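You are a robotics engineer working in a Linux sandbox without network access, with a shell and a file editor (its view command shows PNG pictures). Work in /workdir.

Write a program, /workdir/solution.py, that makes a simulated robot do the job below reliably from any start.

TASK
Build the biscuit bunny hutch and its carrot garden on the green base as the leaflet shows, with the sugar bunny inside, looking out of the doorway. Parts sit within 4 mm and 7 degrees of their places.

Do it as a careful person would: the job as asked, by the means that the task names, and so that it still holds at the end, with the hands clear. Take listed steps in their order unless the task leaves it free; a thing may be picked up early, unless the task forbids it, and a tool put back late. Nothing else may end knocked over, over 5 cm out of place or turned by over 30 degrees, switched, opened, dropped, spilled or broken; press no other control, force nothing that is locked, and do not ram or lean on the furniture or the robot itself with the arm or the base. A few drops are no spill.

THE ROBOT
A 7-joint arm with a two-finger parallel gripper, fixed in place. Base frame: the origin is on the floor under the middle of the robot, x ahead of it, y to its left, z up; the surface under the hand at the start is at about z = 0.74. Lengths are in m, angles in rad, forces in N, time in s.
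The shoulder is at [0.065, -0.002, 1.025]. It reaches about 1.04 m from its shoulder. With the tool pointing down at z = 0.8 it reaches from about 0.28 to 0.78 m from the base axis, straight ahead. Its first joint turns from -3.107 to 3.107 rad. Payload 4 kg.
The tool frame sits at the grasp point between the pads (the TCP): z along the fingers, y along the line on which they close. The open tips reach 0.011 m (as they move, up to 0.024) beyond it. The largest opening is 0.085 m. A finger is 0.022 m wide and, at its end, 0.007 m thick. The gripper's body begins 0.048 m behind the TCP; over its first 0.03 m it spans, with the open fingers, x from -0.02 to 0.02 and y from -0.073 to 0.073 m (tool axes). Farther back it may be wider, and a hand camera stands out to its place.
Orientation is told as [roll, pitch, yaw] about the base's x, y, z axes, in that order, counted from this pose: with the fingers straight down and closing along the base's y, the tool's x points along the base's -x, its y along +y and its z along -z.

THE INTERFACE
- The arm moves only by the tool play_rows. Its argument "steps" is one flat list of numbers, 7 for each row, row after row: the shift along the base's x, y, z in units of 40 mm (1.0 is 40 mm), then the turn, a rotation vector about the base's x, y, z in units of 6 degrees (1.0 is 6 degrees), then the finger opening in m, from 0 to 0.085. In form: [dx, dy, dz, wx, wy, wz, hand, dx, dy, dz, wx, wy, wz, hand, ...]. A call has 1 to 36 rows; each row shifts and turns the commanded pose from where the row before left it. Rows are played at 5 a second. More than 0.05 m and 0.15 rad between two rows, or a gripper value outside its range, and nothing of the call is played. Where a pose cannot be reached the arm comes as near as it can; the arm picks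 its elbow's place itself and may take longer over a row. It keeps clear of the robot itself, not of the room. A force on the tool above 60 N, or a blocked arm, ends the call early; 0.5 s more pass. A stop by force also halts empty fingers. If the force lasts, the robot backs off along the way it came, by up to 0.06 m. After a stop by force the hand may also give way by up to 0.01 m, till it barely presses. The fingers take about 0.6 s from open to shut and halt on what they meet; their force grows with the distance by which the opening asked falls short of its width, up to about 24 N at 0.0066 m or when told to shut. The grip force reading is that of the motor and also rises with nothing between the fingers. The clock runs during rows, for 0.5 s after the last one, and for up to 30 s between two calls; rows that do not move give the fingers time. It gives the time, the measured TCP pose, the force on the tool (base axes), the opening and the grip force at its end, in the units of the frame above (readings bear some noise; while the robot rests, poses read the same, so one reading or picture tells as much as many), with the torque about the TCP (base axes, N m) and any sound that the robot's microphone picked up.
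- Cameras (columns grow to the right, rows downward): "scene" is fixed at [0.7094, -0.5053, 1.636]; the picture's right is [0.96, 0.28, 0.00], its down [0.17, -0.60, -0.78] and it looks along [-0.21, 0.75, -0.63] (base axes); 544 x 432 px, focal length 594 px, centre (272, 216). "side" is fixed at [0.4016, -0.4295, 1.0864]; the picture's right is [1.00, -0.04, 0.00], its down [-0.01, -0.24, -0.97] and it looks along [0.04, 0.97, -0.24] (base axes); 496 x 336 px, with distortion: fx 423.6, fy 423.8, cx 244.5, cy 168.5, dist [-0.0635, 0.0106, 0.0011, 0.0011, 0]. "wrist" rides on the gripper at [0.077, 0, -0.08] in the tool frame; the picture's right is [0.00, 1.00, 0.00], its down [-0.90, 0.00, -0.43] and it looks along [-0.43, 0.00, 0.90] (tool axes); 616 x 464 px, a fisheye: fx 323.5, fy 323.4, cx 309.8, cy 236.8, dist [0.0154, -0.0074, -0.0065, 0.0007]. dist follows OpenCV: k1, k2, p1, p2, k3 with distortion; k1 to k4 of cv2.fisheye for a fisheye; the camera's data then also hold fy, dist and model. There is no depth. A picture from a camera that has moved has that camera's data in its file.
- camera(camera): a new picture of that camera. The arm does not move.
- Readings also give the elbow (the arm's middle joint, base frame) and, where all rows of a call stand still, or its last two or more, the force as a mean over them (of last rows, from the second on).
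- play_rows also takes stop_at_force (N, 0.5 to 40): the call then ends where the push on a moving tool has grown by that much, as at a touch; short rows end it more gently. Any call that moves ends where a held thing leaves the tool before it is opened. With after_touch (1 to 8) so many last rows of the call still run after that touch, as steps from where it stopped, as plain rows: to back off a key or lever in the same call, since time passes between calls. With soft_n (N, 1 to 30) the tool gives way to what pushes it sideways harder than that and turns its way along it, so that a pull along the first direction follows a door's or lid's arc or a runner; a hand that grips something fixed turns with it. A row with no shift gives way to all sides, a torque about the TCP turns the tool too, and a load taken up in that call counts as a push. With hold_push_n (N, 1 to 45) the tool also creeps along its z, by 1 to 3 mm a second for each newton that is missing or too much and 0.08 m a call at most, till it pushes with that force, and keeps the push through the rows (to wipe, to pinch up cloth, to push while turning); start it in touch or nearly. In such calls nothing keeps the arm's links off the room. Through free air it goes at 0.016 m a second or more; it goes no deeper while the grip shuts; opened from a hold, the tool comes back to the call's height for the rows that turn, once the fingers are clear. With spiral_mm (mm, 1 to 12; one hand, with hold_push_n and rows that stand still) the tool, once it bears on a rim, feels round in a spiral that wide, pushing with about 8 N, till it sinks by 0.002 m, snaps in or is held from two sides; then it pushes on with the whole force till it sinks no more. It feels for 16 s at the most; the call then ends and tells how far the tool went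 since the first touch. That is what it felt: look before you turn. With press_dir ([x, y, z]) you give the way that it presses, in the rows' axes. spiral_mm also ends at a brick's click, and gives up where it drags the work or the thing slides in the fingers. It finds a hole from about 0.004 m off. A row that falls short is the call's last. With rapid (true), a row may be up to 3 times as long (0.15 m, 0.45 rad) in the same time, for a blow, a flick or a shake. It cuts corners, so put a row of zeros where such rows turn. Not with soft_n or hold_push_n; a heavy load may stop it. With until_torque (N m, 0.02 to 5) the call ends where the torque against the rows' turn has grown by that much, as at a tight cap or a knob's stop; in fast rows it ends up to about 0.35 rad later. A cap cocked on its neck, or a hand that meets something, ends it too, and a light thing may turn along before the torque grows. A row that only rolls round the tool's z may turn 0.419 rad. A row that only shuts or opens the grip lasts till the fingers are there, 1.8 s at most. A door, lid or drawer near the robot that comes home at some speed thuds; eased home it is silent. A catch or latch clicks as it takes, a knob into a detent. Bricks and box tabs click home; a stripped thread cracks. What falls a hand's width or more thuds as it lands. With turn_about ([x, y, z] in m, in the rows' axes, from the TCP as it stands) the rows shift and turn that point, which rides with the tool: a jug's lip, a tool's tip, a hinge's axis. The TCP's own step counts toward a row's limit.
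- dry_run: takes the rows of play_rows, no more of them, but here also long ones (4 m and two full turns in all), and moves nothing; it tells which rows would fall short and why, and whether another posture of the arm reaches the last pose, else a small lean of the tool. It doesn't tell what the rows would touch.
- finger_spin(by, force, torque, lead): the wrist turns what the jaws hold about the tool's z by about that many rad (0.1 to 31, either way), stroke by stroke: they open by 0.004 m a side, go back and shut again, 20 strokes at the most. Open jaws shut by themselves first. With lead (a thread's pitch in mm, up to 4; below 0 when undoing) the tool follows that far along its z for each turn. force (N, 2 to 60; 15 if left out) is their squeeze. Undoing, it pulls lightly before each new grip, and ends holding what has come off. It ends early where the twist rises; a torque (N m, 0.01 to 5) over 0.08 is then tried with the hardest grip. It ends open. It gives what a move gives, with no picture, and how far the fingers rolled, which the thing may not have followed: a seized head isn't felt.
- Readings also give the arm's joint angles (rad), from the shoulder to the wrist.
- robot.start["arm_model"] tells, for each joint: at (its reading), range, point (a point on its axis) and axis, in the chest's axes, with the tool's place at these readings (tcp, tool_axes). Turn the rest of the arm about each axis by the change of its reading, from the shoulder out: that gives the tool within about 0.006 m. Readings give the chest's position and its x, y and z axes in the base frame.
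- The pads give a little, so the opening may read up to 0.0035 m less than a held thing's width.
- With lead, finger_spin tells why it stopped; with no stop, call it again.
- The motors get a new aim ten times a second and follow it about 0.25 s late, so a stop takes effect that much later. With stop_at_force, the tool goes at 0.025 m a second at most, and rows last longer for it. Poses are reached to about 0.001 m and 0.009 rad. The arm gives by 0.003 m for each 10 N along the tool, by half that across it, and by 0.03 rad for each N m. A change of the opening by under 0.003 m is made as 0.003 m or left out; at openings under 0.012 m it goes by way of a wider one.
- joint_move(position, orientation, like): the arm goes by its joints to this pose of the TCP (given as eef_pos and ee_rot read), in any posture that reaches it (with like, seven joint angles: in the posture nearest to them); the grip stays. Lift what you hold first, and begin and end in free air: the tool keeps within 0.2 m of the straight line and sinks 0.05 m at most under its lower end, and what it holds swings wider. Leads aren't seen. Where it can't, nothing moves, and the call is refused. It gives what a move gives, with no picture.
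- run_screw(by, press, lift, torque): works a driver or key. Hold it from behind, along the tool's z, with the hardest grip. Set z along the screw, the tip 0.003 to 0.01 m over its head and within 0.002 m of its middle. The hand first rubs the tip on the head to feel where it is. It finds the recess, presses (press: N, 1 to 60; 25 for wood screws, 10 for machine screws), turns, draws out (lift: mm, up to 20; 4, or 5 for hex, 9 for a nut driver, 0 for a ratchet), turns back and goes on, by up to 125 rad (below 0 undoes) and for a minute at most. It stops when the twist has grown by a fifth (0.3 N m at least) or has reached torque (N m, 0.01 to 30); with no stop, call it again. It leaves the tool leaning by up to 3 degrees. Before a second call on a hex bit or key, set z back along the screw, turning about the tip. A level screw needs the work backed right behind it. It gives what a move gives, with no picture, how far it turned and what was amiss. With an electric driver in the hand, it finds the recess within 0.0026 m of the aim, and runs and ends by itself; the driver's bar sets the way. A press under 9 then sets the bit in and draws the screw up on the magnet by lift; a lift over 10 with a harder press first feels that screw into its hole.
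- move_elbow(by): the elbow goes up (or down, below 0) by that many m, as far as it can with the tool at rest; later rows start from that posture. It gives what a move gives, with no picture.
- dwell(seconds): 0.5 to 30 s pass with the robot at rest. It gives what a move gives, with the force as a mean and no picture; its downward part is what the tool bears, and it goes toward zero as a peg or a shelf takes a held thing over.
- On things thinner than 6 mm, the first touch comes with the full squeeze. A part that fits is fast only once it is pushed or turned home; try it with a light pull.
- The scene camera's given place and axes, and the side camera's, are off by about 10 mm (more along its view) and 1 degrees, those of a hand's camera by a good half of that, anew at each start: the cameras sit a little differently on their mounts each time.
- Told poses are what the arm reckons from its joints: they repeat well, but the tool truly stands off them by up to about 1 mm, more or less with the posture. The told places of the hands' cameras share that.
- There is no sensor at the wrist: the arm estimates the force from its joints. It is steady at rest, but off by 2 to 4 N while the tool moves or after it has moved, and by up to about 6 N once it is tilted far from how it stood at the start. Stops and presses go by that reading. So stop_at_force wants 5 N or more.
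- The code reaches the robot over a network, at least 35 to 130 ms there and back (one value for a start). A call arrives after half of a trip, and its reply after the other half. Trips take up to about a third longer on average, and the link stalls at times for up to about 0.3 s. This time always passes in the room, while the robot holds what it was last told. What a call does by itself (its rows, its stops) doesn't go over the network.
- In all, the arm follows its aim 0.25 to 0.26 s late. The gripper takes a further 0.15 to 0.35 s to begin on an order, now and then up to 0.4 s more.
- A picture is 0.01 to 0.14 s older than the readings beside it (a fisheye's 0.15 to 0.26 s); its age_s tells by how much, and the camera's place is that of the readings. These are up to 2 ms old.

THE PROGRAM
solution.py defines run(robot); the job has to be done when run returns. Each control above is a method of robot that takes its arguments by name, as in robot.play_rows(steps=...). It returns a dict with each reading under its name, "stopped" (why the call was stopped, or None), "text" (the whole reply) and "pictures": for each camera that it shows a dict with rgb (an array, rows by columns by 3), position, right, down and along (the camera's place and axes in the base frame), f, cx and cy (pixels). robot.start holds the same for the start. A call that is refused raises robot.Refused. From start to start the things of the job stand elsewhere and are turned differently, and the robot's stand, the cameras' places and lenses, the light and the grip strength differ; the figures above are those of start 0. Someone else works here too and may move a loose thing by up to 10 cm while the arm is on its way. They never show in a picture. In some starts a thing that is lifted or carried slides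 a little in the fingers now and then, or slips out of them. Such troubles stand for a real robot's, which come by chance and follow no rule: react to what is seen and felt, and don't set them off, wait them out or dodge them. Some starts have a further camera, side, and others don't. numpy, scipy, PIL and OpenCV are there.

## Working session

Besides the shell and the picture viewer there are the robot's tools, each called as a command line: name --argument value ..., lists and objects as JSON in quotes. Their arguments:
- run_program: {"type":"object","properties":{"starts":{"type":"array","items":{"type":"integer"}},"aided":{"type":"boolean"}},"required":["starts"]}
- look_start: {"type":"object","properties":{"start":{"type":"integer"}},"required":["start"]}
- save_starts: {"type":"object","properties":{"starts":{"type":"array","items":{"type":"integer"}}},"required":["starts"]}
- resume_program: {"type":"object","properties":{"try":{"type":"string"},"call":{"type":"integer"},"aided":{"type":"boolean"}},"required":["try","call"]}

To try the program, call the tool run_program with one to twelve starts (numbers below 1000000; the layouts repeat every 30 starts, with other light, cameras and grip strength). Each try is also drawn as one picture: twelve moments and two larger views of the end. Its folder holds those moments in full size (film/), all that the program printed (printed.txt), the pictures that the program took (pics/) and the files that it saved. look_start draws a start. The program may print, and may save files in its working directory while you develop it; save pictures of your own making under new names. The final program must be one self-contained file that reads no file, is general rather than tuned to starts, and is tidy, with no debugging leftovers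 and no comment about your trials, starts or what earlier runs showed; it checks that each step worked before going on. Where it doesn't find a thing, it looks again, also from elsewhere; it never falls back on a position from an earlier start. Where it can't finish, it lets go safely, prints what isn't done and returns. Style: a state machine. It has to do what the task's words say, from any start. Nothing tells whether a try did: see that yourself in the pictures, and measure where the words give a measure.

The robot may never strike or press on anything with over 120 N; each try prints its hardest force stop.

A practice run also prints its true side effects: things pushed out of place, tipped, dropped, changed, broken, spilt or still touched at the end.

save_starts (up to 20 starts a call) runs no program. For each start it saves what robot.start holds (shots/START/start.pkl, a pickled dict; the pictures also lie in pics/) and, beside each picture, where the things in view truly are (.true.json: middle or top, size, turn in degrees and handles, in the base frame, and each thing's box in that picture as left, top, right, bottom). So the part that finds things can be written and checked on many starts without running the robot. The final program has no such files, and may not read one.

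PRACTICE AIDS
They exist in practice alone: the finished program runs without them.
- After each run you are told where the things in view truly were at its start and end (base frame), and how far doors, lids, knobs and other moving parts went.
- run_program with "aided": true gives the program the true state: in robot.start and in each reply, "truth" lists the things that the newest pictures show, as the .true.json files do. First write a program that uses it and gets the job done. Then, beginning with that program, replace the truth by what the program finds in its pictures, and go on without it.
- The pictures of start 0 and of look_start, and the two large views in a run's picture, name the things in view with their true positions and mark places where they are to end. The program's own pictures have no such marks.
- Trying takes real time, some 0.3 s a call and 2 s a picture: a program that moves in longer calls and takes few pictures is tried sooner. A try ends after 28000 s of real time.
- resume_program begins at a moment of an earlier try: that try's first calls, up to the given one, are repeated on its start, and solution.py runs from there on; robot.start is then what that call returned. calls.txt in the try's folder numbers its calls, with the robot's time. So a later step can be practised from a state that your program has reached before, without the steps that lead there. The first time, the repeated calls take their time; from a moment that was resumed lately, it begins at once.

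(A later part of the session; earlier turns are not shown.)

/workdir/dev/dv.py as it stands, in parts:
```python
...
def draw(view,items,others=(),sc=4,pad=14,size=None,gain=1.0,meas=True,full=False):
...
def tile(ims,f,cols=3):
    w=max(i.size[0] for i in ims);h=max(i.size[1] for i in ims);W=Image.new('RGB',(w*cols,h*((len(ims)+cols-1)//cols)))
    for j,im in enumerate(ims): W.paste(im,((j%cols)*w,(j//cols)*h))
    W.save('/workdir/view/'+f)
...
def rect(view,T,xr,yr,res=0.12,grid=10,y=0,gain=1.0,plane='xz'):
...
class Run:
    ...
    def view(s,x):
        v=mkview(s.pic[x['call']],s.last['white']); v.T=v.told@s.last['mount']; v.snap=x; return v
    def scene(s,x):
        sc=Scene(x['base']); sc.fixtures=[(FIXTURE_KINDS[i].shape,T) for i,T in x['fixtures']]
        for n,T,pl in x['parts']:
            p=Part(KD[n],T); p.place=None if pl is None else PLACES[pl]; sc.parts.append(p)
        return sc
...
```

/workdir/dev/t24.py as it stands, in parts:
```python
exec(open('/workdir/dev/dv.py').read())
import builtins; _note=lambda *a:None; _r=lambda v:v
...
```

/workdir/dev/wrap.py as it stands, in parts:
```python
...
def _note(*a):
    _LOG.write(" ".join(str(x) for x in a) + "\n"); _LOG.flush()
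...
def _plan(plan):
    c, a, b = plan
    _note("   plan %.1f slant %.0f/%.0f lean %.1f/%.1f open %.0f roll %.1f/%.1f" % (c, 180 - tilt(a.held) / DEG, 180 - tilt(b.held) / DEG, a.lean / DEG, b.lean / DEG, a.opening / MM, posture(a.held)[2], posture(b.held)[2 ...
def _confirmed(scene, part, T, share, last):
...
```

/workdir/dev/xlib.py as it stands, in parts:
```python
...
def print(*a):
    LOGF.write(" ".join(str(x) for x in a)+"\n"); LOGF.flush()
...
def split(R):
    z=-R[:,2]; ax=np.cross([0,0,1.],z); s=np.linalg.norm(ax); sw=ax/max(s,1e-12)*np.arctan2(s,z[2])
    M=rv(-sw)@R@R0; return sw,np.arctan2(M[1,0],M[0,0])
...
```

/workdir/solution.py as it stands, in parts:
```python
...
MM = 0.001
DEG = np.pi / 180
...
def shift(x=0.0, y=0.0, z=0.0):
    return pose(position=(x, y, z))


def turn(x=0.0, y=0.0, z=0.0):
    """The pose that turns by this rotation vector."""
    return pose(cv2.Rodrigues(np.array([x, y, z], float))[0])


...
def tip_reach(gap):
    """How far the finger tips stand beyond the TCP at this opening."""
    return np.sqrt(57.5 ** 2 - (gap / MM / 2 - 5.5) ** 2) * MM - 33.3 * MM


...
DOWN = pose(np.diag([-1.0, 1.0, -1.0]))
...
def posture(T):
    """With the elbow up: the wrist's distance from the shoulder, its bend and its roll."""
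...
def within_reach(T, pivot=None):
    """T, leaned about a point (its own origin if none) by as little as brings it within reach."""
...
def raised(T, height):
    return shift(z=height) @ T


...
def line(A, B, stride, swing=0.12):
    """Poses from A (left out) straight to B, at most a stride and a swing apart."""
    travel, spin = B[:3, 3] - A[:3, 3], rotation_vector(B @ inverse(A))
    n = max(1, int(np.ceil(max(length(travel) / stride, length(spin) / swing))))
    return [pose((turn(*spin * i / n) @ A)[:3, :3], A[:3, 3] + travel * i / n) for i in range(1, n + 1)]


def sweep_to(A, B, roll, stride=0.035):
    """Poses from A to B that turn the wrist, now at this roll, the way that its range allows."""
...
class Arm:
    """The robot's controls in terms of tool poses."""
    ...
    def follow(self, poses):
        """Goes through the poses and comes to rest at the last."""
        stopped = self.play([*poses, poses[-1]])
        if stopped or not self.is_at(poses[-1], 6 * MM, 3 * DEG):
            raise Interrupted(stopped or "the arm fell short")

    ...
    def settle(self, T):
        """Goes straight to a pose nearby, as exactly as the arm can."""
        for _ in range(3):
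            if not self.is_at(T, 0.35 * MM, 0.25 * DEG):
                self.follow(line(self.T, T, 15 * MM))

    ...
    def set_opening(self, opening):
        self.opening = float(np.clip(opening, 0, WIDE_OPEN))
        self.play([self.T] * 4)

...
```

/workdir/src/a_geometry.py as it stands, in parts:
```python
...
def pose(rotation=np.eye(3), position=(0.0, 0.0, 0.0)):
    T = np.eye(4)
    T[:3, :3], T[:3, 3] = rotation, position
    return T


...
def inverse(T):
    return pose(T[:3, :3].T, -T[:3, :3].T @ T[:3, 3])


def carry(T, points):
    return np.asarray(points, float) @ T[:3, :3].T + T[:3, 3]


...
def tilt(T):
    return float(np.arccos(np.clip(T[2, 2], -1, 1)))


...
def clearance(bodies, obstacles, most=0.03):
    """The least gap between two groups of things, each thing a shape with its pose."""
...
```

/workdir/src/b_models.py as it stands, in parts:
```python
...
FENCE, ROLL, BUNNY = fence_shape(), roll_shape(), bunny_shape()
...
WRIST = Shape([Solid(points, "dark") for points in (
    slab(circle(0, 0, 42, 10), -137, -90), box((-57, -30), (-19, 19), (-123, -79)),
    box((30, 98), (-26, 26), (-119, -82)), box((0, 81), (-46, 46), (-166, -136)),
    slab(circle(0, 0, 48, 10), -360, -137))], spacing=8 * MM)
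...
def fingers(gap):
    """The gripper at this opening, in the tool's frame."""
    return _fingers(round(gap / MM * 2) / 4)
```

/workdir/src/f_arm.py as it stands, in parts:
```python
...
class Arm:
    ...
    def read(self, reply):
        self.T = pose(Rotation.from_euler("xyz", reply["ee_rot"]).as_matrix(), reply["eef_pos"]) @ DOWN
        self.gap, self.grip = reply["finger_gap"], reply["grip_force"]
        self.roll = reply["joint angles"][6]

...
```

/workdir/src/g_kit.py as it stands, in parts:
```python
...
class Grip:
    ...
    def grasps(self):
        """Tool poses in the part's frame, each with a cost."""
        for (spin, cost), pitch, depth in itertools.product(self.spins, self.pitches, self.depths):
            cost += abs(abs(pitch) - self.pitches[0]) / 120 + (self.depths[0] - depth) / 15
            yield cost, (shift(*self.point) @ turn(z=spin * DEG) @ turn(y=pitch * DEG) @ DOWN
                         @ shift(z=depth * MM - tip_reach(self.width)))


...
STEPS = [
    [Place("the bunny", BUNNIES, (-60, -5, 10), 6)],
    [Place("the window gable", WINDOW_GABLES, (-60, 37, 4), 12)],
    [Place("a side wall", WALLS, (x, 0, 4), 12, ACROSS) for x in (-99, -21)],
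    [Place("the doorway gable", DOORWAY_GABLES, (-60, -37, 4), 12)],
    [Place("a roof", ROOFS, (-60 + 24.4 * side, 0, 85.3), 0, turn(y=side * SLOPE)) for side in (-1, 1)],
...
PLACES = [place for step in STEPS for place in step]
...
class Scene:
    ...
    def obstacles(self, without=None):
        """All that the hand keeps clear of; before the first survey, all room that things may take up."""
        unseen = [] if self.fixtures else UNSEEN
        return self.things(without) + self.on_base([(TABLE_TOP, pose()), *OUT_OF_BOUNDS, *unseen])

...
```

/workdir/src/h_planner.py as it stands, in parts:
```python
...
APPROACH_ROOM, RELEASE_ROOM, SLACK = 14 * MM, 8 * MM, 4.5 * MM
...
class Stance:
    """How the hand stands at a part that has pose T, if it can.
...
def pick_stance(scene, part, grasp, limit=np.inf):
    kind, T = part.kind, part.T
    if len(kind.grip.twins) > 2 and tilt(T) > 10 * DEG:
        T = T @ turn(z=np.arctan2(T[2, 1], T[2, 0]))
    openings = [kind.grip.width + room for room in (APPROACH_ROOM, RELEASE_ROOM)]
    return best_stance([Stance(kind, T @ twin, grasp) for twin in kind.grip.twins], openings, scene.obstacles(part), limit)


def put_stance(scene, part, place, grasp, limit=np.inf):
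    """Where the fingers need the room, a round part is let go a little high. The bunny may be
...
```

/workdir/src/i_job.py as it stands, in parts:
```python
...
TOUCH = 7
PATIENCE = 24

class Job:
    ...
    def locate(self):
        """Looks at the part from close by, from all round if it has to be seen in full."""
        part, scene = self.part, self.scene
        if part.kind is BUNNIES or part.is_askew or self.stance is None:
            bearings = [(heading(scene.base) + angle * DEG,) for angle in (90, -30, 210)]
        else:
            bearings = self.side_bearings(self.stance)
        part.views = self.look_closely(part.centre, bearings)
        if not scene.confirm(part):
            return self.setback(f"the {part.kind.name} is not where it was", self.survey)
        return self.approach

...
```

View /workdir/view/a.png

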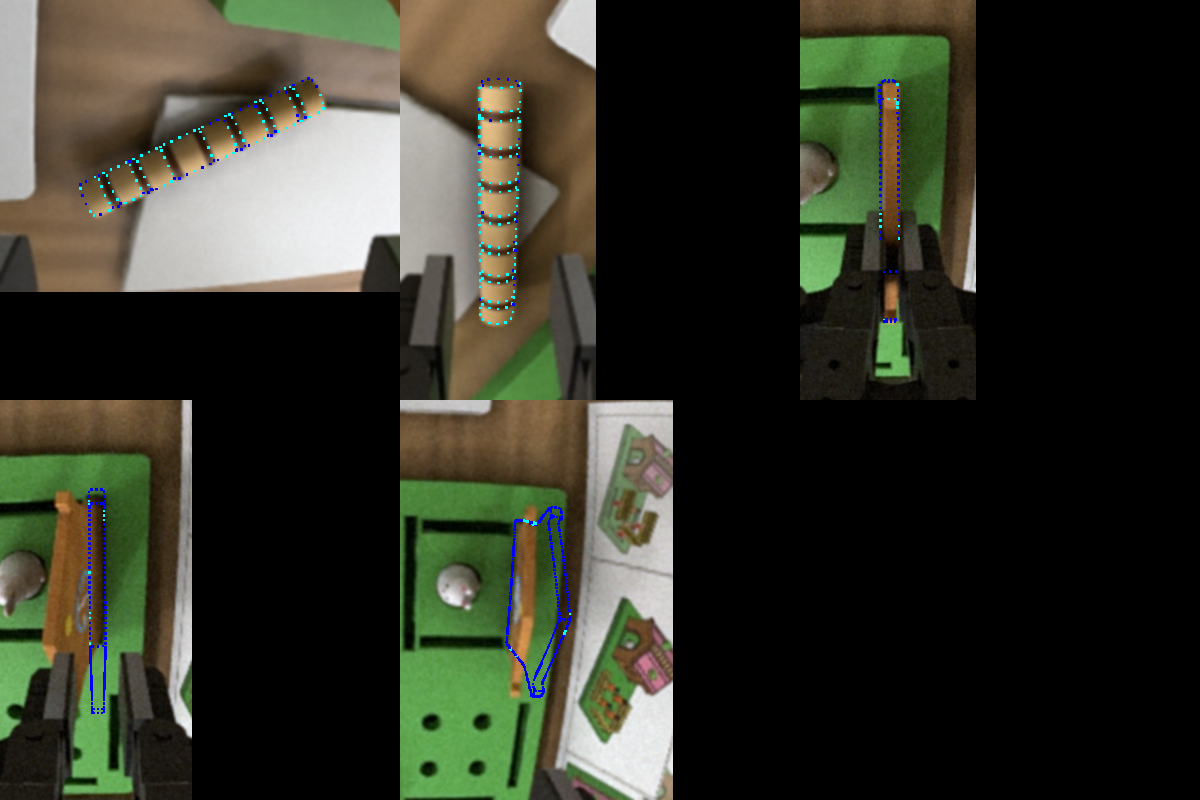

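```bash
cd /workdir && cat > dev/x7.py <<'E'

def run(robot):
    arm = Arm(robot); tr = robot.start["truth"]
    def roll():
        t = [t for t in tr if t["name"] == "wafer roll"][0]; return t
    t = roll(); a = t["yaw"] * DEG
    def tool(t, off):
        Ts = [shift(*t["centre"]) @ turn(z=t["yaw"] * DEG + np.pi / 2 + k * np.pi) @ shift(y=off * MM, z=tip_reach(.0124) - 3 * MM) @ DOWN for k in (0, 1)]
        return min(Ts, key=lambda T: abs(posture(T)[2] - 0.6))
    arm.follow([within_reach(T) for T in sweep_to(arm.T, raised(tool(t, 0), 0.05), arm.roll)])
    for asks in ([14.2, 11.2], [11.2], [14.2, 10], [9.8]):
        s = str(asks)
        for off in (0, 0, 1.5, -1.5, 3, -3):
            arm.set_opening(0.0264)
            tr = robot.camera(camera="wrist")["truth"]; T = tool(roll(), off)
            arm.follow([raised(T, 0.02)]); arm.follow(line(arm.T, T, 0.01)); arm.settle(T)
            for ask in asks: arm.set_opening(ask * MM)
            s += " %g:%.1f/%.1f" % (off, arm.gap / MM, arm.grip)
            arm.set_opening(0.0264); arm.follow([raised(T, 0.04)])
        _note(s, roll()["size"])
E
cat src/[a-h]_*.py dev/x7.py dev/wrap.py > solution.py; sed -i 's/^PATIENCE = 24/PATIENCE = 9/' src/i_job.py
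```

```text
(no output)
```

run_program --starts '[13,12]' --aided true

```text
start 13: the program ran to its end; ended at 284 s after 251 calls; force stops 0; side effects: bh ridge broken; picture: runs/014_start13/film.png
truly, at the start (base frame, m): garden base middle [0.4, 0.513, 0.748], turned -45.0 degrees; window gable middle [0.248, 0.714, 0.792], turned -42.0 degrees; doorway gable middle [0.215, 0.676, 0.792], turned -42.0 degrees; biscuit wall middle [0.182, 0.639, 0.774], turned -42.0 degrees; biscuit wall middle [0.148, 0.602, 0.774], turned -42.0 degrees; sugar fence middle [0.59, 0.378, 0.763], turned -45.0 degrees; sugar fence middle [0.564, 0.351, 0.763], turned -45.0 degrees; sugar fence middle [0.537, 0.325, 0.763], turned -45.0 degrees; marzipan carrot middle [0.475, 0.359, 0.763], turned -40.0 degrees; marzipan carrot middle [0.534, 0.178, 0.763], turned -20.0 degrees; marzipan carrot middle [0.415, 0.218, 0.763], turned 109.0 degrees; marzipan carrot middle [0.696, 0.331, 0.763], turned -96.0 degrees; biscuit roof middle [0.144, 0.481, 0.755], turned 53.0 degrees; biscuit roof middle [0.283, 0.417, 0.757], turned -45.0 degrees; wafer roll middle [0.235, 0.516, 0.751], turned -102.0 degrees; sugar bunny middle [0.385, 0.252, 0.765], turned 168.0 degrees
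truly, at the end (base frame, m): garden base middle [0.4, 0.513, 0.748], turned -45.0 degrees; window gable middle [0.248, 0.714, 0.792], turned -42.0 degrees; doorway gable middle [0.215, 0.676, 0.792], turned -42.0 degrees; biscuit wall middle [0.182, 0.639, 0.774], turned -42.0 degrees; biscuit wall middle [0.148, 0.602, 0.774], turned -42.0 degrees; sugar fence middle [0.59, 0.378, 0.763], turned -45.0 degrees; sugar fence middle [0.564, 0.351, 0.763], turned -45.0 degrees; sugar fence middle [0.537, 0.325, 0.763], turned -45.0 degrees; marzipan carrot middle [0.475, 0.359, 0.763], turned -40.0 degrees; marzipan carrot middle [0.534, 0.178, 0.763], turned -20.0 degrees; marzipan carrot middle [0.415, 0.218, 0.763], turned 109.0 degrees; marzipan carrot middle [0.696, 0.331, 0.763], turned -96.0 degrees; biscuit roof middle [0.143, 0.481, 0.755], turned 53.0 degrees; biscuit roof middle [0.283, 0.417, 0.757], turned -45.0 degrees; wafer roll middle [0.232, 0.521, 0.748], turned -171.0 degrees; sugar bunny middle [0.385, 0.252, 0.765], turned 168.0 degrees

start 12: the program ran to its end; ended at 290 s after 250 calls; force stops 0; side effects: none; picture: runs/014_start12/film.png
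truly, at the start (base frame, m): garden base middle [0.454, 0.528, 0.748], turned -45.0 degrees; window gable middle [0.299, 0.684, 0.792], turned -45.0 degrees; doorway gable middle [0.263, 0.649, 0.792], turned -45.0 degrees; biscuit wall middle [0.227, 0.614, 0.774], turned -45.0 degrees; biscuit wall middle [0.192, 0.579, 0.774], turned -45.0 degrees; sugar fence middle [0.661, 0.378, 0.763], turned -45.0 degrees; sugar fence middle [0.634, 0.351, 0.763], turned -45.0 degrees; sugar fence middle [0.607, 0.325, 0.763], turned -45.0 degrees; marzipan carrot middle [0.519, 0.373, 0.763], turned -81.0 degrees; marzipan carrot middle [0.552, 0.187, 0.763], turned 32.0 degrees; marzipan carrot middle [0.749, 0.395, 0.763], turned -79.0 degrees; marzipan carrot middle [0.715, 0.252, 0.763], turned -59.0 degrees; biscuit roof middle [0.284, 0.463, 0.757], turned -41.0 degrees; biscuit roof middle [0.348, 0.407, 0.757], turned -41.0 degrees; wafer roll middle [0.395, 0.329, 0.751], turned -30.0 degrees; sugar bunny middle [0.476, 0.336, 0.77], turned 65.0 degrees
truly, at the end (base frame, m): garden base middle [0.454, 0.528, 0.748], turned -45.0 degrees; window gable middle [0.299, 0.684, 0.792], turned -45.0 degrees; doorway gable middle [0.263, 0.649, 0.792], turned -45.0 degrees; biscuit wall middle [0.227, 0.614, 0.774], turned -45.0 degrees; biscuit wall middle [0.192, 0.579, 0.774], turned -45.0 degrees; sugar fence middle [0.661, 0.378, 0.763], turned -45.0 degrees; sugar fence middle [0.634, 0.351, 0.763], turned -45.0 degrees; sugar fence middle [0.607, 0.325, 0.763], turned -45.0 degrees; marzipan carrot middle [0.519, 0.373, 0.763], turned -81.0 degrees; marzipan carrot middle [0.552, 0.187, 0.763], turned 32.0 degrees; marzipan carrot middle [0.749, 0.395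, 0.763], turned -79.0 degrees; marzipan carrot middle [0.715, 0.252, 0.763], turned -59.0 degrees; biscuit roof middle [0.284, 0.463, 0.757], turned -41.0 degrees; biscuit roof middle [0.348, 0.407, 0.757], turned -41.0 degrees; wafer roll middle [0.408, 0.322, 0.751], turned -30.0 degrees; sugar bunny middle [0.476, 0.336, 0.77], turned 65.0 degrees
```

```bash
cd /workdir && cat runs/014_start1[23]/dev.txt | cut -c1-200
```

```text
[14.2, 11.2] 0:10.6/5.4 0:10.6/6.7 1.5:11.6/1.8 -1.5:10.6/5.9 3:10.6/5.8 -3:10.6/6.3 [0.013, 0.09, 0.013]
[11.2] 0:11.6/1.4 0:10.6/5.8 1.5:11.6/1.3 -1.5:11.9/1.3 3:11.6/1.7 -3:11.9/1.1 [0.013, 0.09, 0.013]
[14.2, 10] 0:10.9/3.8 0:10.9/3.7 1.5:10.9/3.9 -1.5:10.9/4.5 3:10.6/6.0 -3:9.9/8.2 [0.013, 0.09, 0.013]
[9.8] 0:10.9/3.6 0:10.9/4.2 1.5:10.9/4.9 -1.5:10.6/5.6 3:10.6/7.2 -3:9.9/7.9 [0.013, 0.09, 0.013]
[14.2, 11.2] 0:10.4/5.1 0:11.5/1.8 1.5:10.4/5.8 -1.5:11.5/1.7 3:10.4/6.2 -3:11.5/1.5 [0.013, 0.09, 0.013]
[11.2] 0:10.4/5.7 0:11.5/1.5 1.5:11.9/0.9 -1.5:11.5/2.1 3:11.9/1.3 -3:11.5/2.3 [0.013, 0.09, 0.013]
     STOP 134 stopped in row 4: the held thing left the tool; the commanded pose is now the measured one
[14.2, 10] 0:7.2/5.9 0:10.4/0.1 1.5:10.4/0.0 -1.5:10.4/0.0 3:10.4/0.1 -3:10.4/0.1 [0.013, 0.09, 0.013]
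     STOP 249 stopped in row 1: the held thing left the tool; the commanded pose is now the measured one
[9.8] 0:10.4/0.0 0:10.4/0.0 1.5:10.4/0.2 -1.5:10.4/0.1 3:10.4/1.0 -3:13.3/0.1 [0.013, 0.09, 0.013]
```

```bash
cd /workdir && cat > dev/slides.py <<'E'
import re,sys,glob
for d in sorted(glob.glob('/workdir/runs/%s*'%sys.argv[1])):
    name=''; out=[]
    for l in open(d+'/dev.txt'):
        if l.startswith('locate'): name=l.split('[')[0][-7:]
        m=re.search(r'held err \[(.*)\] y(\S+) t(\S+)/(\d+)',l)
        if m:
            e=[float(x) for x in m[1].split()]; t=abs(float(m[3])-int(m[4])); t=min(t,abs(t-90)) if 'roll' in name else t
            if max(map(abs,e))>2 or abs(float(m[2]))>3 or t>2: out.append('%s%s y%s t%s/%s'%(name,e,m[2],m[3],m[4]))
    print(d[-12:],out[:8])
E
python dev/slides.py 013; cat > /tmp/t.py <<'E'
exec(open('/workdir/dev/dv.py').read())
R=Run('013_start10'); x=[x for x in R.snaps if x['state']=='approach' and x['call']==490][0]; sc=R.scene(x); p=sc.parts[x['part']]; pl=PLACES[x['place']]
print(carry(inverse(sc.base),p.centre)/MM,p.T[:3,2],p.centre)
for cost,g in p.kind.grip.grasps():
    c=clearance([(fingers(p.kind.grip.width+RELEASE_ROOM),g)],[(p.kind.shape,pose())],2*MM)
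    T=p.T@turn(z=np.arctan2(p.T[2,1],p.T[2,0])); S=[Stance(p.kind,T@tw,g) for tw in p.kind.grip.twins]; S=[s for s in S if s.cost<9]
    if S:
        s=min(S,key=lambda s:s.cost); ob=sc.obstacles(p)
        print('%.2f c%.1f n%d'%(cost,c/MM,len(S)),'slant %.0f'%(180-tilt(s.held)/DEG),[round(clearance([(sh,s.loose)],ob)/MM,1) for sh in (fingers(.023),WRIST)],bool(pick_stance(sc,p,g)),[bool(put_stance(sc,p,q,g)) for q in STEPS[6]])
E
python /tmp/t.py
```

```text
/013_start10 ['r roll [-1.0, 1.0, 0.0] y10 t90/0', 'r roll [-1.0, 1.0, 0.0] y-20 t90/1', 'r roll [-1.0, 0.0, 0.0] y-90 t90/1', 'r roll [-1.0, 0.0, -1.0] y-51 t90/0']
/013_start11 ['r roll [0.0, -1.0, 0.0] y3 t90/3', 'r roll [0.0, -1.0, 0.0] y3 t90/3', 'r roll [0.0, -1.0, 0.0] y-74 t90/11', 'r roll [0.0, 0.0, 0.0] y57 t90/12']
/013_start12 ['r roll [0.0, 1.0, 1.0] y4 t90/0', 'r roll [0.0, 0.0, 0.0] y-90 t90/6', 'r roll [0.0, 1.0, 0.0] y-29 t90/6']
/013_start13 []
/013_start14 ['r roll [0.0, 0.0, 1.0] y9 t90/0', 'r roll [0.0, 0.0, 1.0] y37 t91/1', 'r roll [0.0, 0.0, 0.0] y13 t90/2', 'carrot [0.0, 1.0, 0.0] y0 t0/3']
s/013_start5 ['t roof [0.0, 0.0, 1.0] y-0 t3/0', 't roof [0.0, 0.0, 1.0] y0 t3/0', 'r roll [1.0, 0.0, 0.0] y22 t90/0', 'r roll [1.0, 0.0, 0.0] y-19 t90/1', 'r roll [0.0, 1.0, 0.0] y-57 t90/0', 'r roll [0.0, 1.0, 0.0] y89 t90/0']
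[136.81 -80.     8.63] [ 0.72  0.7  -0.02] [0.48 0.31 0.75]
```

```bash
cd /workdir && cat > /tmp/t.py <<'E'
exec(open('/workdir/dev/dv.py').read())
ims=[]
R=Run('013_start12')
for x in R.views:
    if 30<x['call']<40 or 60<x['call']<65:
        v=R.view(x); p=[p for p in x['parts'] if p[0]=='sugar bunny'][0]; ims.append(draw(v,[(BUNNY,p[1])],size=260,pad=12,meas=True))
R=Run('013_start5')
for x in R.views:
    if x['state']=='locate' and x['parts'][x['part']][0]=='biscuit wall':
        v=R.view(x); ims.append(rect(v,x['parts'][x['part']][1],(-34,34),(-4,64),res=0.2,y=-3.1*np.sign(-carry(inverse(x['parts'][x['part']][1]),v.eye)[1]),gain=0.8))
tile(ims,'a.png',4)
E
python /tmp/t.py
```

```text
(no output)
```

View /workdir/view/a.png

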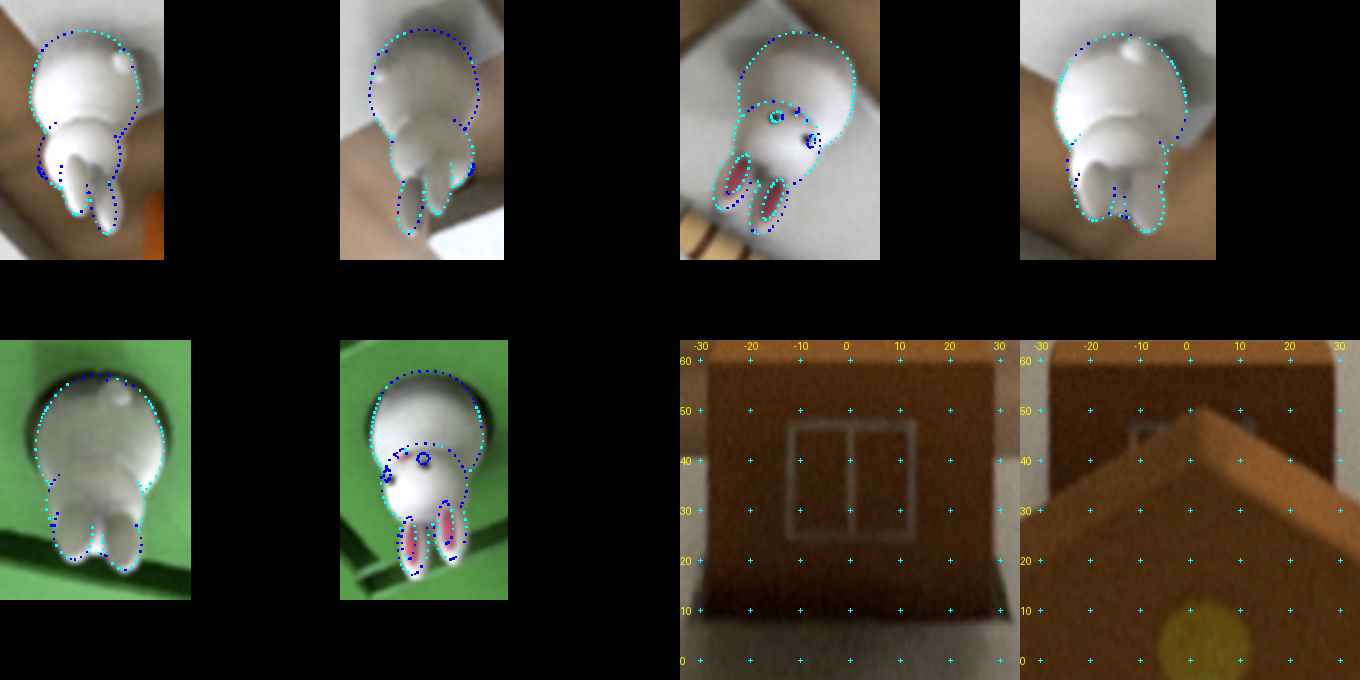

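```bash
cd /workdir && cat build.sh && wc -l src/*.py dev/*.py && cat src/a_geometry.py src/b_models.py
```

```text
#!/bin/sh
cd /workdir
if [ "$1" = final ]; then cat src/[a-y]_*.py | grep -v '#DEV$' > solution.py; else cat src/[a-y]_*.py dev/wrap.py | sed "s/^_LIMIT = 99/_LIMIT = ${1:-99}/" > solution.py; fi
python -c "import ast;ast.parse(open('/workdir/solution.py').read())" && wc -l solution.py
   256 src/a_geometry.py
   113 src/b_models.py
   293 src/c_vision.py
    51 src/d_search.py
   232 src/e_parts.py
   157 src/f_arm.py
   226 src/g_kit.py
   157 src/h_planner.py
   333 src/i_job.py
    35 dev/camlib.py
   109 dev/dv.py
     7 dev/ed.py
    13 dev/lay.py
    52 dev/models.py
    17 dev/rect.py
    10 dev/sheet.py
    10 dev/slides.py
     9 dev/t1.py
    14 dev/t10.py
    15 dev/t11.py
    11 dev/t12.py
     3 dev/t13.py
    28 dev/t14.py
    11 dev/t15.py
     7 dev/t16.py
    15 dev/t17.py
    10 dev/t18.py
    10 dev/t19.py
    21 dev/t2.py
    24 dev/t20.py
    11 dev/t21.py
    14 dev/t22.py
     8 dev/t23.py
    19 dev/t24.py
     7 dev/t25.py
     9 dev/t26.py
     8 dev/t27.py
    30 dev/t28.py
     9 dev/t3.py
    24 dev/t30.py
     3 dev/t4.py
     9 dev/t5.py
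     7 dev/t6.py
     9 dev/t7.py
    21 dev/t8.py
    24 dev/t9.py
    76 dev/wrap.py
    12 dev/x1.py
    27 dev/x2.py
    22 dev/x3.py
    68 dev/x4.py
    25 dev/x5.py
    14 dev/x6.py
    20 dev/x7.py
    68 dev/xlib.py
  2793 total
"""Builds the biscuit bunny hutch and its carrot garden.

The parts are known by their shapes. The wrist camera finds them by fitting those shapes to the
edges in its pictures: on the table, in the fingers and in their places. A small planner picks
grasps and ways that keep the hand clear of everything else, and a state machine takes the
leaflet's steps in order, checking each one before it goes on.
"""
import itertools
from functools import cached_property, lru_cache

import cv2
import numpy as np
from scipy import ndimage
from scipy.spatial import ConvexHull
from scipy.spatial.transform import Rotation

MM = 0.001
DEG = np.pi / 180
MM_DEG = np.array([MM, MM, MM, DEG, DEG, DEG])
UP = np.array([0.0, 0.0, 1.0])


# ---------------------------------------------------------------------------------------------
# Poses: 4 x 4 matrices
# ---------------------------------------------------------------------------------------------

def unit(v):
    v = np.asarray(v, float)
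    return v / np.maximum(np.linalg.norm(v, axis=-1, keepdims=True), 1e-12)


def length(v):
    return float(np.linalg.norm(v))


def wrap(angle):
    return (angle + np.pi) % (2 * np.pi) - np.pi


def pose(rotation=np.eye(3), position=(0.0, 0.0, 0.0)):
    T = np.eye(4)
    T[:3, :3], T[:3, 3] = rotation, position
    return T


def shift(x=0.0, y=0.0, z=0.0):
    return pose(position=(x, y, z))


def turn(x=0.0, y=0.0, z=0.0):
    """The pose that turns by this rotation vector."""
    return pose(cv2.Rodrigues(np.array([x, y, z], float))[0])


def inverse(T):
    return pose(T[:3, :3].T, -T[:3, :3].T @ T[:3, 3])


def carry(T, points):
    return np.asarray(points, float) @ T[:3, :3].T + T[:3, 3]


def rotation_vector(R):
    return Rotation.from_matrix(R[:3, :3]).as_rotvec()


def nudged(T, step):
    """T shifted by step[:3] and turned about its own origin by step[3:], both in its own axes."""
    return T @ shift(*step[:3]) @ turn(*step[3:])


def offset(A, B):
    """The step for which nudged(A, step) is B."""
    D = inverse(A) @ B
    return np.r_[D[:3, 3], rotation_vector(D)]


def turned_about(T, point, vector):
    """T turned by a rotation vector about a point, both in the outer frame."""
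    return shift(*point) @ turn(*vector) @ shift(*-np.asarray(point)) @ T


def upright_on(axis):
    """A rotation whose z is the given axis."""
    side = np.cross(UP, axis)
    return turn(*unit(side if length(side) > 1e-9 else (1, 0, 0)) * np.arctan2(length(side), axis[2]))


def heading(T):
    return float(np.arctan2(T[1, 0], T[0, 0]))


def tilt(T):
    return float(np.arccos(np.clip(T[2, 2], -1, 1)))


# ---------------------------------------------------------------------------------------------
# Shapes: unions of convex solids, with sampled edges
# ---------------------------------------------------------------------------------------------

class Solid:
    """The convex hull of some points, given in mm, and its colour."""

    def __init__(self, points, colour):
        self.hull = ConvexHull(np.asarray(points, float) * MM)
        self.points = self.hull.points[self.hull.vertices]
        self.colour = colour
        planes = self.hull.equations
        planes = planes[np.unique(planes.round(5), axis=0, return_index=True)[1]]
        self.normals, self.levels = planes[:, :3], planes[:, 3]
        self.middle = (self.points.min(0) + self.points.max(0)) / 2
        self.radius = np.linalg.norm(self.points - self.middle, axis=1).max()

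    def distance(self, points):
        """Signed distance to the surface; short of the true one off edges and corners."""
        return (points @ self.normals.T + self.levels).max(-1)

    def entry(self, eye, rays):
        """How far each unit ray runs from the eye till it enters the solid; inf if it misses."""
        found = np.full(len(rays), np.inf)
        to = self.middle - eye
        near = np.flatnonzero(to @ to - (rays @ to) ** 2 < self.radius ** 2)
        if len(near):
            slope = rays[near] @ self.normals.T
            t = -(self.normals @ eye + self.levels) / np.where(np.abs(slope) < 1e-9, 1e-9, slope)
            enter = np.where(slope <= -1e-9, t, -np.inf).max(1)
            leave = np.where(slope > -1e-9, t, np.inf).min(1)
            found[near] = np.where((enter < leave) & (enter > 0), enter, np.inf)
        return found

    def edge_samples(self, spacing):
        """Rows of point, piece of edge, and the normals of the two faces that meet there."""
        hull, rows = self.hull, []
        for face, neighbours in enumerate(hull.neighbors):
            for k, other in enumerate(neighbours):
                normals = hull.equations[[face, other], :3]
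                if other > face and normals[0] @ normals[1] < 0.99999:
                    a, b = hull.points[np.delete(hull.simplices[face], k)]
                    n = max(1, round(length(b - a) / spacing))
                    rows += [[a + (b - a) * (i + 0.5) / n, (b - a) / n, *normals] for i in range(n)]
        return np.array(rows)


class Marks:
    """Closed outlines on a level face, between a colour outside them and another within."""

    def __init__(self, outlines, level, outside, within, spacing):
        rows = []
        for outline in outlines:
            corners = np.c_[np.asarray(outline, float), np.full(len(outline), level)] * MM
            for a, b in zip(corners, np.roll(corners, -1, 0)):
                n = max(1, round(length(b - a) / spacing))
                rows += [[a + (b - a) * (i + 0.5) / n, (b - a) / n] for i in range(n)]
        self.points, self.pieces = np.array(rows).transpose(1, 0, 2)
        self.outside, self.within = outside, within


class Shape:
    """A rigid thing made of convex solids; a flat one is ground that other things rest on."""

    def __init__(self, solids, marks=None, spacing=2 * MM, creases=True, flat=False):
        self.solids, self.marks, self.creases, self.spacing, self.flat = solids, marks, creases, spacing, flat
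        self.corners = np.vstack([s.points for s in solids])
        self.low, self.high = self.corners.min(0), self.corners.max(0)
        self.middle = (self.low + self.high) / 2
        self.radius = np.linalg.norm(self.corners - self.middle, axis=1).max()
        self.colours = np.array([s.colour for s in solids], "U8")
        self.planes = np.vstack([np.c_[s.normals, s.levels] for s in solids])
        self.first_planes = np.cumsum([0] + [len(s.levels) for s in solids[:-1]])

    @cached_property
    def edges(self):
        """Samples of the edges that lie on the outside, and the solid that each belongs to."""
        rows, owners = [], []
        for i, solid in enumerate(self.solids):
            samples = solid.edge_samples(self.spacing)
            for other in self.solids:
                if other is not solid:
                    samples = samples[other.distance(samples[:, 0]) > 0.05 * MM]
            rows.append(samples)
            owners.append(np.full(len(samples), i))
        return (*np.vstack(rows).transpose(1, 0, 2), np.concatenate(owners))

    @cached_property
    def frame(self):
        """Points along all edges: two shapes touch only if those of one enter the other."""
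        return np.vstack([self.corners] + [s.edge_samples(self.spacing)[:, 0] for s in self.solids])

    def entry(self, eye, rays):
        """For each ray, how far it runs to the shape and which solid it meets."""
        runs = np.array([s.entry(eye, rays) for s in self.solids])
        return runs.min(0), runs.argmin(0)

    def distance(self, points):
        beyond = self.planes[:, :3] @ points.T + self.planes[:, 3:]
        return np.maximum.reduceat(beyond, self.first_planes).min(0)

    def gap_to(self, points, most):
        """The distance of the nearest of the points, if it is under a limit."""
        points = points[((points > self.low - most) & (points < self.high + most)).all(1)]
        return min(most, self.distance(points).min()) if len(points) else most


def clearance(bodies, obstacles, most=0.03):
    """The least gap between two groups of things, each thing a shape with its pose."""
    for a, A in bodies:
        middle = carry(A, a.middle)
        for b, B in obstacles:
            local = (middle - B[:3, 3]) @ B[:3, :3]
            if length(local - np.clip(local, b.low, b.high)) - a.radius < most:
                relative = inverse(B) @ A
                most = b.gap_to(carry(relative, a.frame), most)
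                most = a.gap_to(carry(inverse(relative), b.frame), most)
                if most < 0:
                    return most
    return most


def rectangle(x, y, width, depth):
    return [(x + i * width / 2, y + j * depth / 2) for i, j in ((-1, -1), (1, -1), (1, 1), (-1, 1))]


def circle(x, y, radius, sides=20):
    angles = (np.arange(sides) + 0.5) * 2 * np.pi / sides
    return np.c_[x + radius * np.cos(angles), y + radius * np.sin(angles)]


def rounded(width, depth, radius):
    return [(x + np.sign(x) * (width / 2 - radius), y + np.sign(y) * (depth / 2 - radius))
            for x, y in circle(0, 0, radius, 12)]


def box(xs, ys, zs):
    return list(itertools.product(xs, ys, zs))


def slab(outline, bottom, top):
    return [(x, y, z) for x, y in outline for z in (bottom, top)]


def panel(outline, thickness):
    return [(x, y, z) for x, z in outline for y in (-thickness / 2, thickness / 2)]


def lathe(profile, sides=20):
    return [(x, y, z) for radius, z in profile for x, y in circle(0, 0, radius, sides)]


def egg(middle, radii, rings=7, sides=14):
    angles = (np.arange(rings) + 0.5) * np.pi / rings
    return np.array(lathe(zip(np.sin(angles), np.cos(angles)), sides)) * 1.02 * radii + middle


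def mirrored(outline):
    """An outline and its mirror image."""
    return [outline, [(-x, z) for x, z in outline]]


# ---------------------------------------------------------------------------------------------
# The kit, what stands around it, and the hand (outlines in mm)
# ---------------------------------------------------------------------------------------------

TABLE = 0.74
SLOPE = 32 * DEG

# name: (log red/green, log blue/green), their spreads, the least brightness
COLOURS = {
    "green": ((-0.53, -0.69), (0.25, 0.3), 0.1),
    "biscuit": ((0.39, -0.62), (0.12, 0.24), 0.1),
    "orange": ((0.7, -1.15), (0.2, 0.45), 0.08),
    "yellow": ((0.09, -0.75), (0.1, 0.33), 0.15),
    "pink": ((0.37, 0.14), (0.2, 0.17), 0.15),
    "rose": ((0.48, 0.08), (0.3, 0.17), 0.15),
    "wafer": ((0.2, -0.45), (0.11, 0.2), 0.4),
    "cocoa": ((0.4, -0.5), (0.25, 0.35), 0.03),
    "lime": ((-0.3, -0.72), (0.2, 0.3), 0.06),
    "leaf": ((-0.45, -0.85), (0.45, 0.5), 0.04),
    "white": ((0.04, -0.06), (0.12, 0.18), 0.38),
    "wood": ((0.23, -0.35), (0.09, 0.15), 0.1),
}

SLOTS = ([rectangle(-60, y, 90.3, 8.4) for y in (-37, 37)] + [rectangle(x, 0, 8.4, 59.8) for x in (-99, -21)]
         + [rectangle(62, y, 74.4, 8.4) for y in (-50, 50)] + [rectangle(112, 0, 8.4, 74.4)]
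         + [circle(x, y, 7, 14) for x in (40, 80) for y in (-19, 19)])
BASE = Shape([Solid(slab(rounded(256, 132, 5), 0, 16), "green")],
             Marks(SLOTS, 16, "green", "hollow", 3 * MM), spacing=4 * MM, creases=False, flat=True)


def gable_shape(doorway):
    """A gable: the slopes end in hooks that hold the roof."""
    def eave(along, above):
        return along * np.cos(SLOPE) + above * np.sin(SLOPE), 95 - along * np.sin(SLOPE) + above * np.cos(SLOPE)

    right, left = mirrored([eave(56, 0), eave(56, -8)])
    outlines = [[(0, 95), *right, *left], *mirrored([eave(56, 6), eave(62, 6), (44, 45.5), eave(56, -14)])]
    if doorway:
        outlines += mirrored([(18.5, 0), (44, 0), (44, 62), (18.5, 62)])
        outlines += mirrored([(18.5, 40.5), (15.7, 50.3), (18.5, 62)])
        outlines += mirrored([(15.7, 50.3), (8.7, 56.8), (18.5, 62)])
        outlines += mirrored([(8.7, 56.8), (0, 59), (0, 62), (18.5, 62)])
    else:
        outlines.append(rectangle(0, 31, 88, 62))
    return Shape([Solid(panel(outline, 6), "biscuit") for outline in outlines])


def fence_shape():
    pickets = [[(x - 5.95, 31), (x - 5.95, 32.5), (x, 37.3), (x + 5.95, 32.5), (x + 5.95, 31)]
               for x in (np.arange(6) - 2.5) * 11.9]
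    return Shape([Solid(panel(outline, 6.4), "yellow") for outline in [rectangle(0, 16.25, 71.4, 32.5), *pickets]])


def roll_shape():
    cuts = np.r_[-45, np.repeat(np.arange(-36, 37, 12), 2) + np.tile([-1.5, 1.5], 7), 45]
    return Shape([Solid(slab(circle(0, 0, 6.5 + i % 2 / 10, 12), *cuts[i:i + 2]), ("wafer", "cocoa")[i % 2])
                  for i in range(15)], spacing=3 * MM)


def bunny_shape():
    """The bunny looks along its -y."""
    solids = [Solid(lathe([(12, 0), (13, 5.8), (13.3, 11.5), (11.6, 16.2), (9.6, 20.1), (6.3, 24)]), "white"),
              Solid(egg((0, -2.5, 29.6), (9.2, 9.2, 8.3)), "white"),
              Solid(egg((0, 12, 9.3), (3.2, 3.2, 3.2), 4, 8), "white"),
              Solid(egg((0, -11.9, 29), (1.5, 0.5, 1.2), 3, 6), "rose")]
    for x in (-4.3, 4.3):
        eye = carry(turn(-0.3, 0, x / 9), egg((0, 0, 0), (1.3, 0.3, 1.3), 3, 8)) + (x, -10.6, 32.1)
        solids += [Solid(egg((x, -0.3, 43), (3.6, 1.6, 8.4), 6, 8), "white"),
                   Solid(egg((x, -2.1, 43), (1.8, 0.3, 6), 5, 6), "rose"), Solid(eye, "dark")]
    return Shape(solids, creases=False)


WINDOW_GABLE, DOORWAY_GABLE = gable_shape(False), gable_shape(True)
WALL = Shape([Solid(panel(rectangle(0, 29.6, 57.5, 59.2), 6.2), "biscuit")])
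FENCE, ROLL, BUNNY = fence_shape(), roll_shape(), bunny_shape()
ROOF = Shape([Solid(slab(rectangle(0, 0, 53.2, 97.2), 0, 6), "biscuit"),
              Solid(slab(rectangle(0, 0, 50.4, 94.4), 5, 7), "pink"),
              Solid(lathe([(7.4, 6), (7.4, 19.2), (5.9, 21.9), (2.5, 23.3)], 16), "lime")], spacing=2.5 * MM)
CARROT = Shape([Solid(lathe([(4, 0), (6.1, 12), (7.4, 27), (6.9, 32.7), (3.7, 34.8)], 16), "orange"),
                Solid(lathe([(2, 33.8), (5.4, 46), (3.9, 47)], 8), "leaf")], creases=False)

LEAFLET = Shape([Solid([(x, y, z) for x in (-210, 210) for y, z in ((0, 0), (141, 265), (141, 0))], "white")],
                spacing=8 * MM, creases=False)
BOTTLE = Shape([Solid(lathe([(17, 0), (17, 62)], 12), "dark"), Solid(lathe([(17, 62), (17, 72), (4, 102)], 12), "white")],
               spacing=5 * MM, creases=False)

WIDE_OPEN = 0.085
WRIST = Shape([Solid(points, "dark") for points in (
    slab(circle(0, 0, 42, 10), -137, -90), box((-57, -30), (-19, 19), (-123, -79)),
    box((30, 98), (-26, 26), (-119, -82)), box((0, 81), (-46, 46), (-166, -136)),
    slab(circle(0, 0, 48, 10), -360, -137))], spacing=8 * MM)


def tip_reach(gap):
    """How far the finger tips stand beyond the TCP at this opening."""
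    return np.sqrt(57.5 ** 2 - (gap / MM / 2 - 5.5) ** 2) * MM - 33.3 * MM


@lru_cache(maxsize=None)
def _fingers(half):
    tip = tip_reach(2 * half * MM) / MM
    pieces = [box((-11, 11), (half, half + 7), (tip - 38, tip)),
              box((-7.5, 7.5), (half + 7, half + 13.5), (tip - 38, tip - 6)),
              box((-15, 15), (half, half + 32), (tip - 52, tip - 36)) + box((-19, 19), (6, 66 + half / 5), (-85, -60))]
    return Shape([Solid(np.multiply(piece, (1, side, 1)), "dark") for piece in pieces for side in (-1, 1)]
                 + [Solid(box((-20, 20), (-42, 42), (-100, -48)), "dark")], spacing=4 * MM)


def fingers(gap):
    """The gripper at this opening, in the tool's frame."""
    return _fingers(round(gap / MM * 2) / 4)
```

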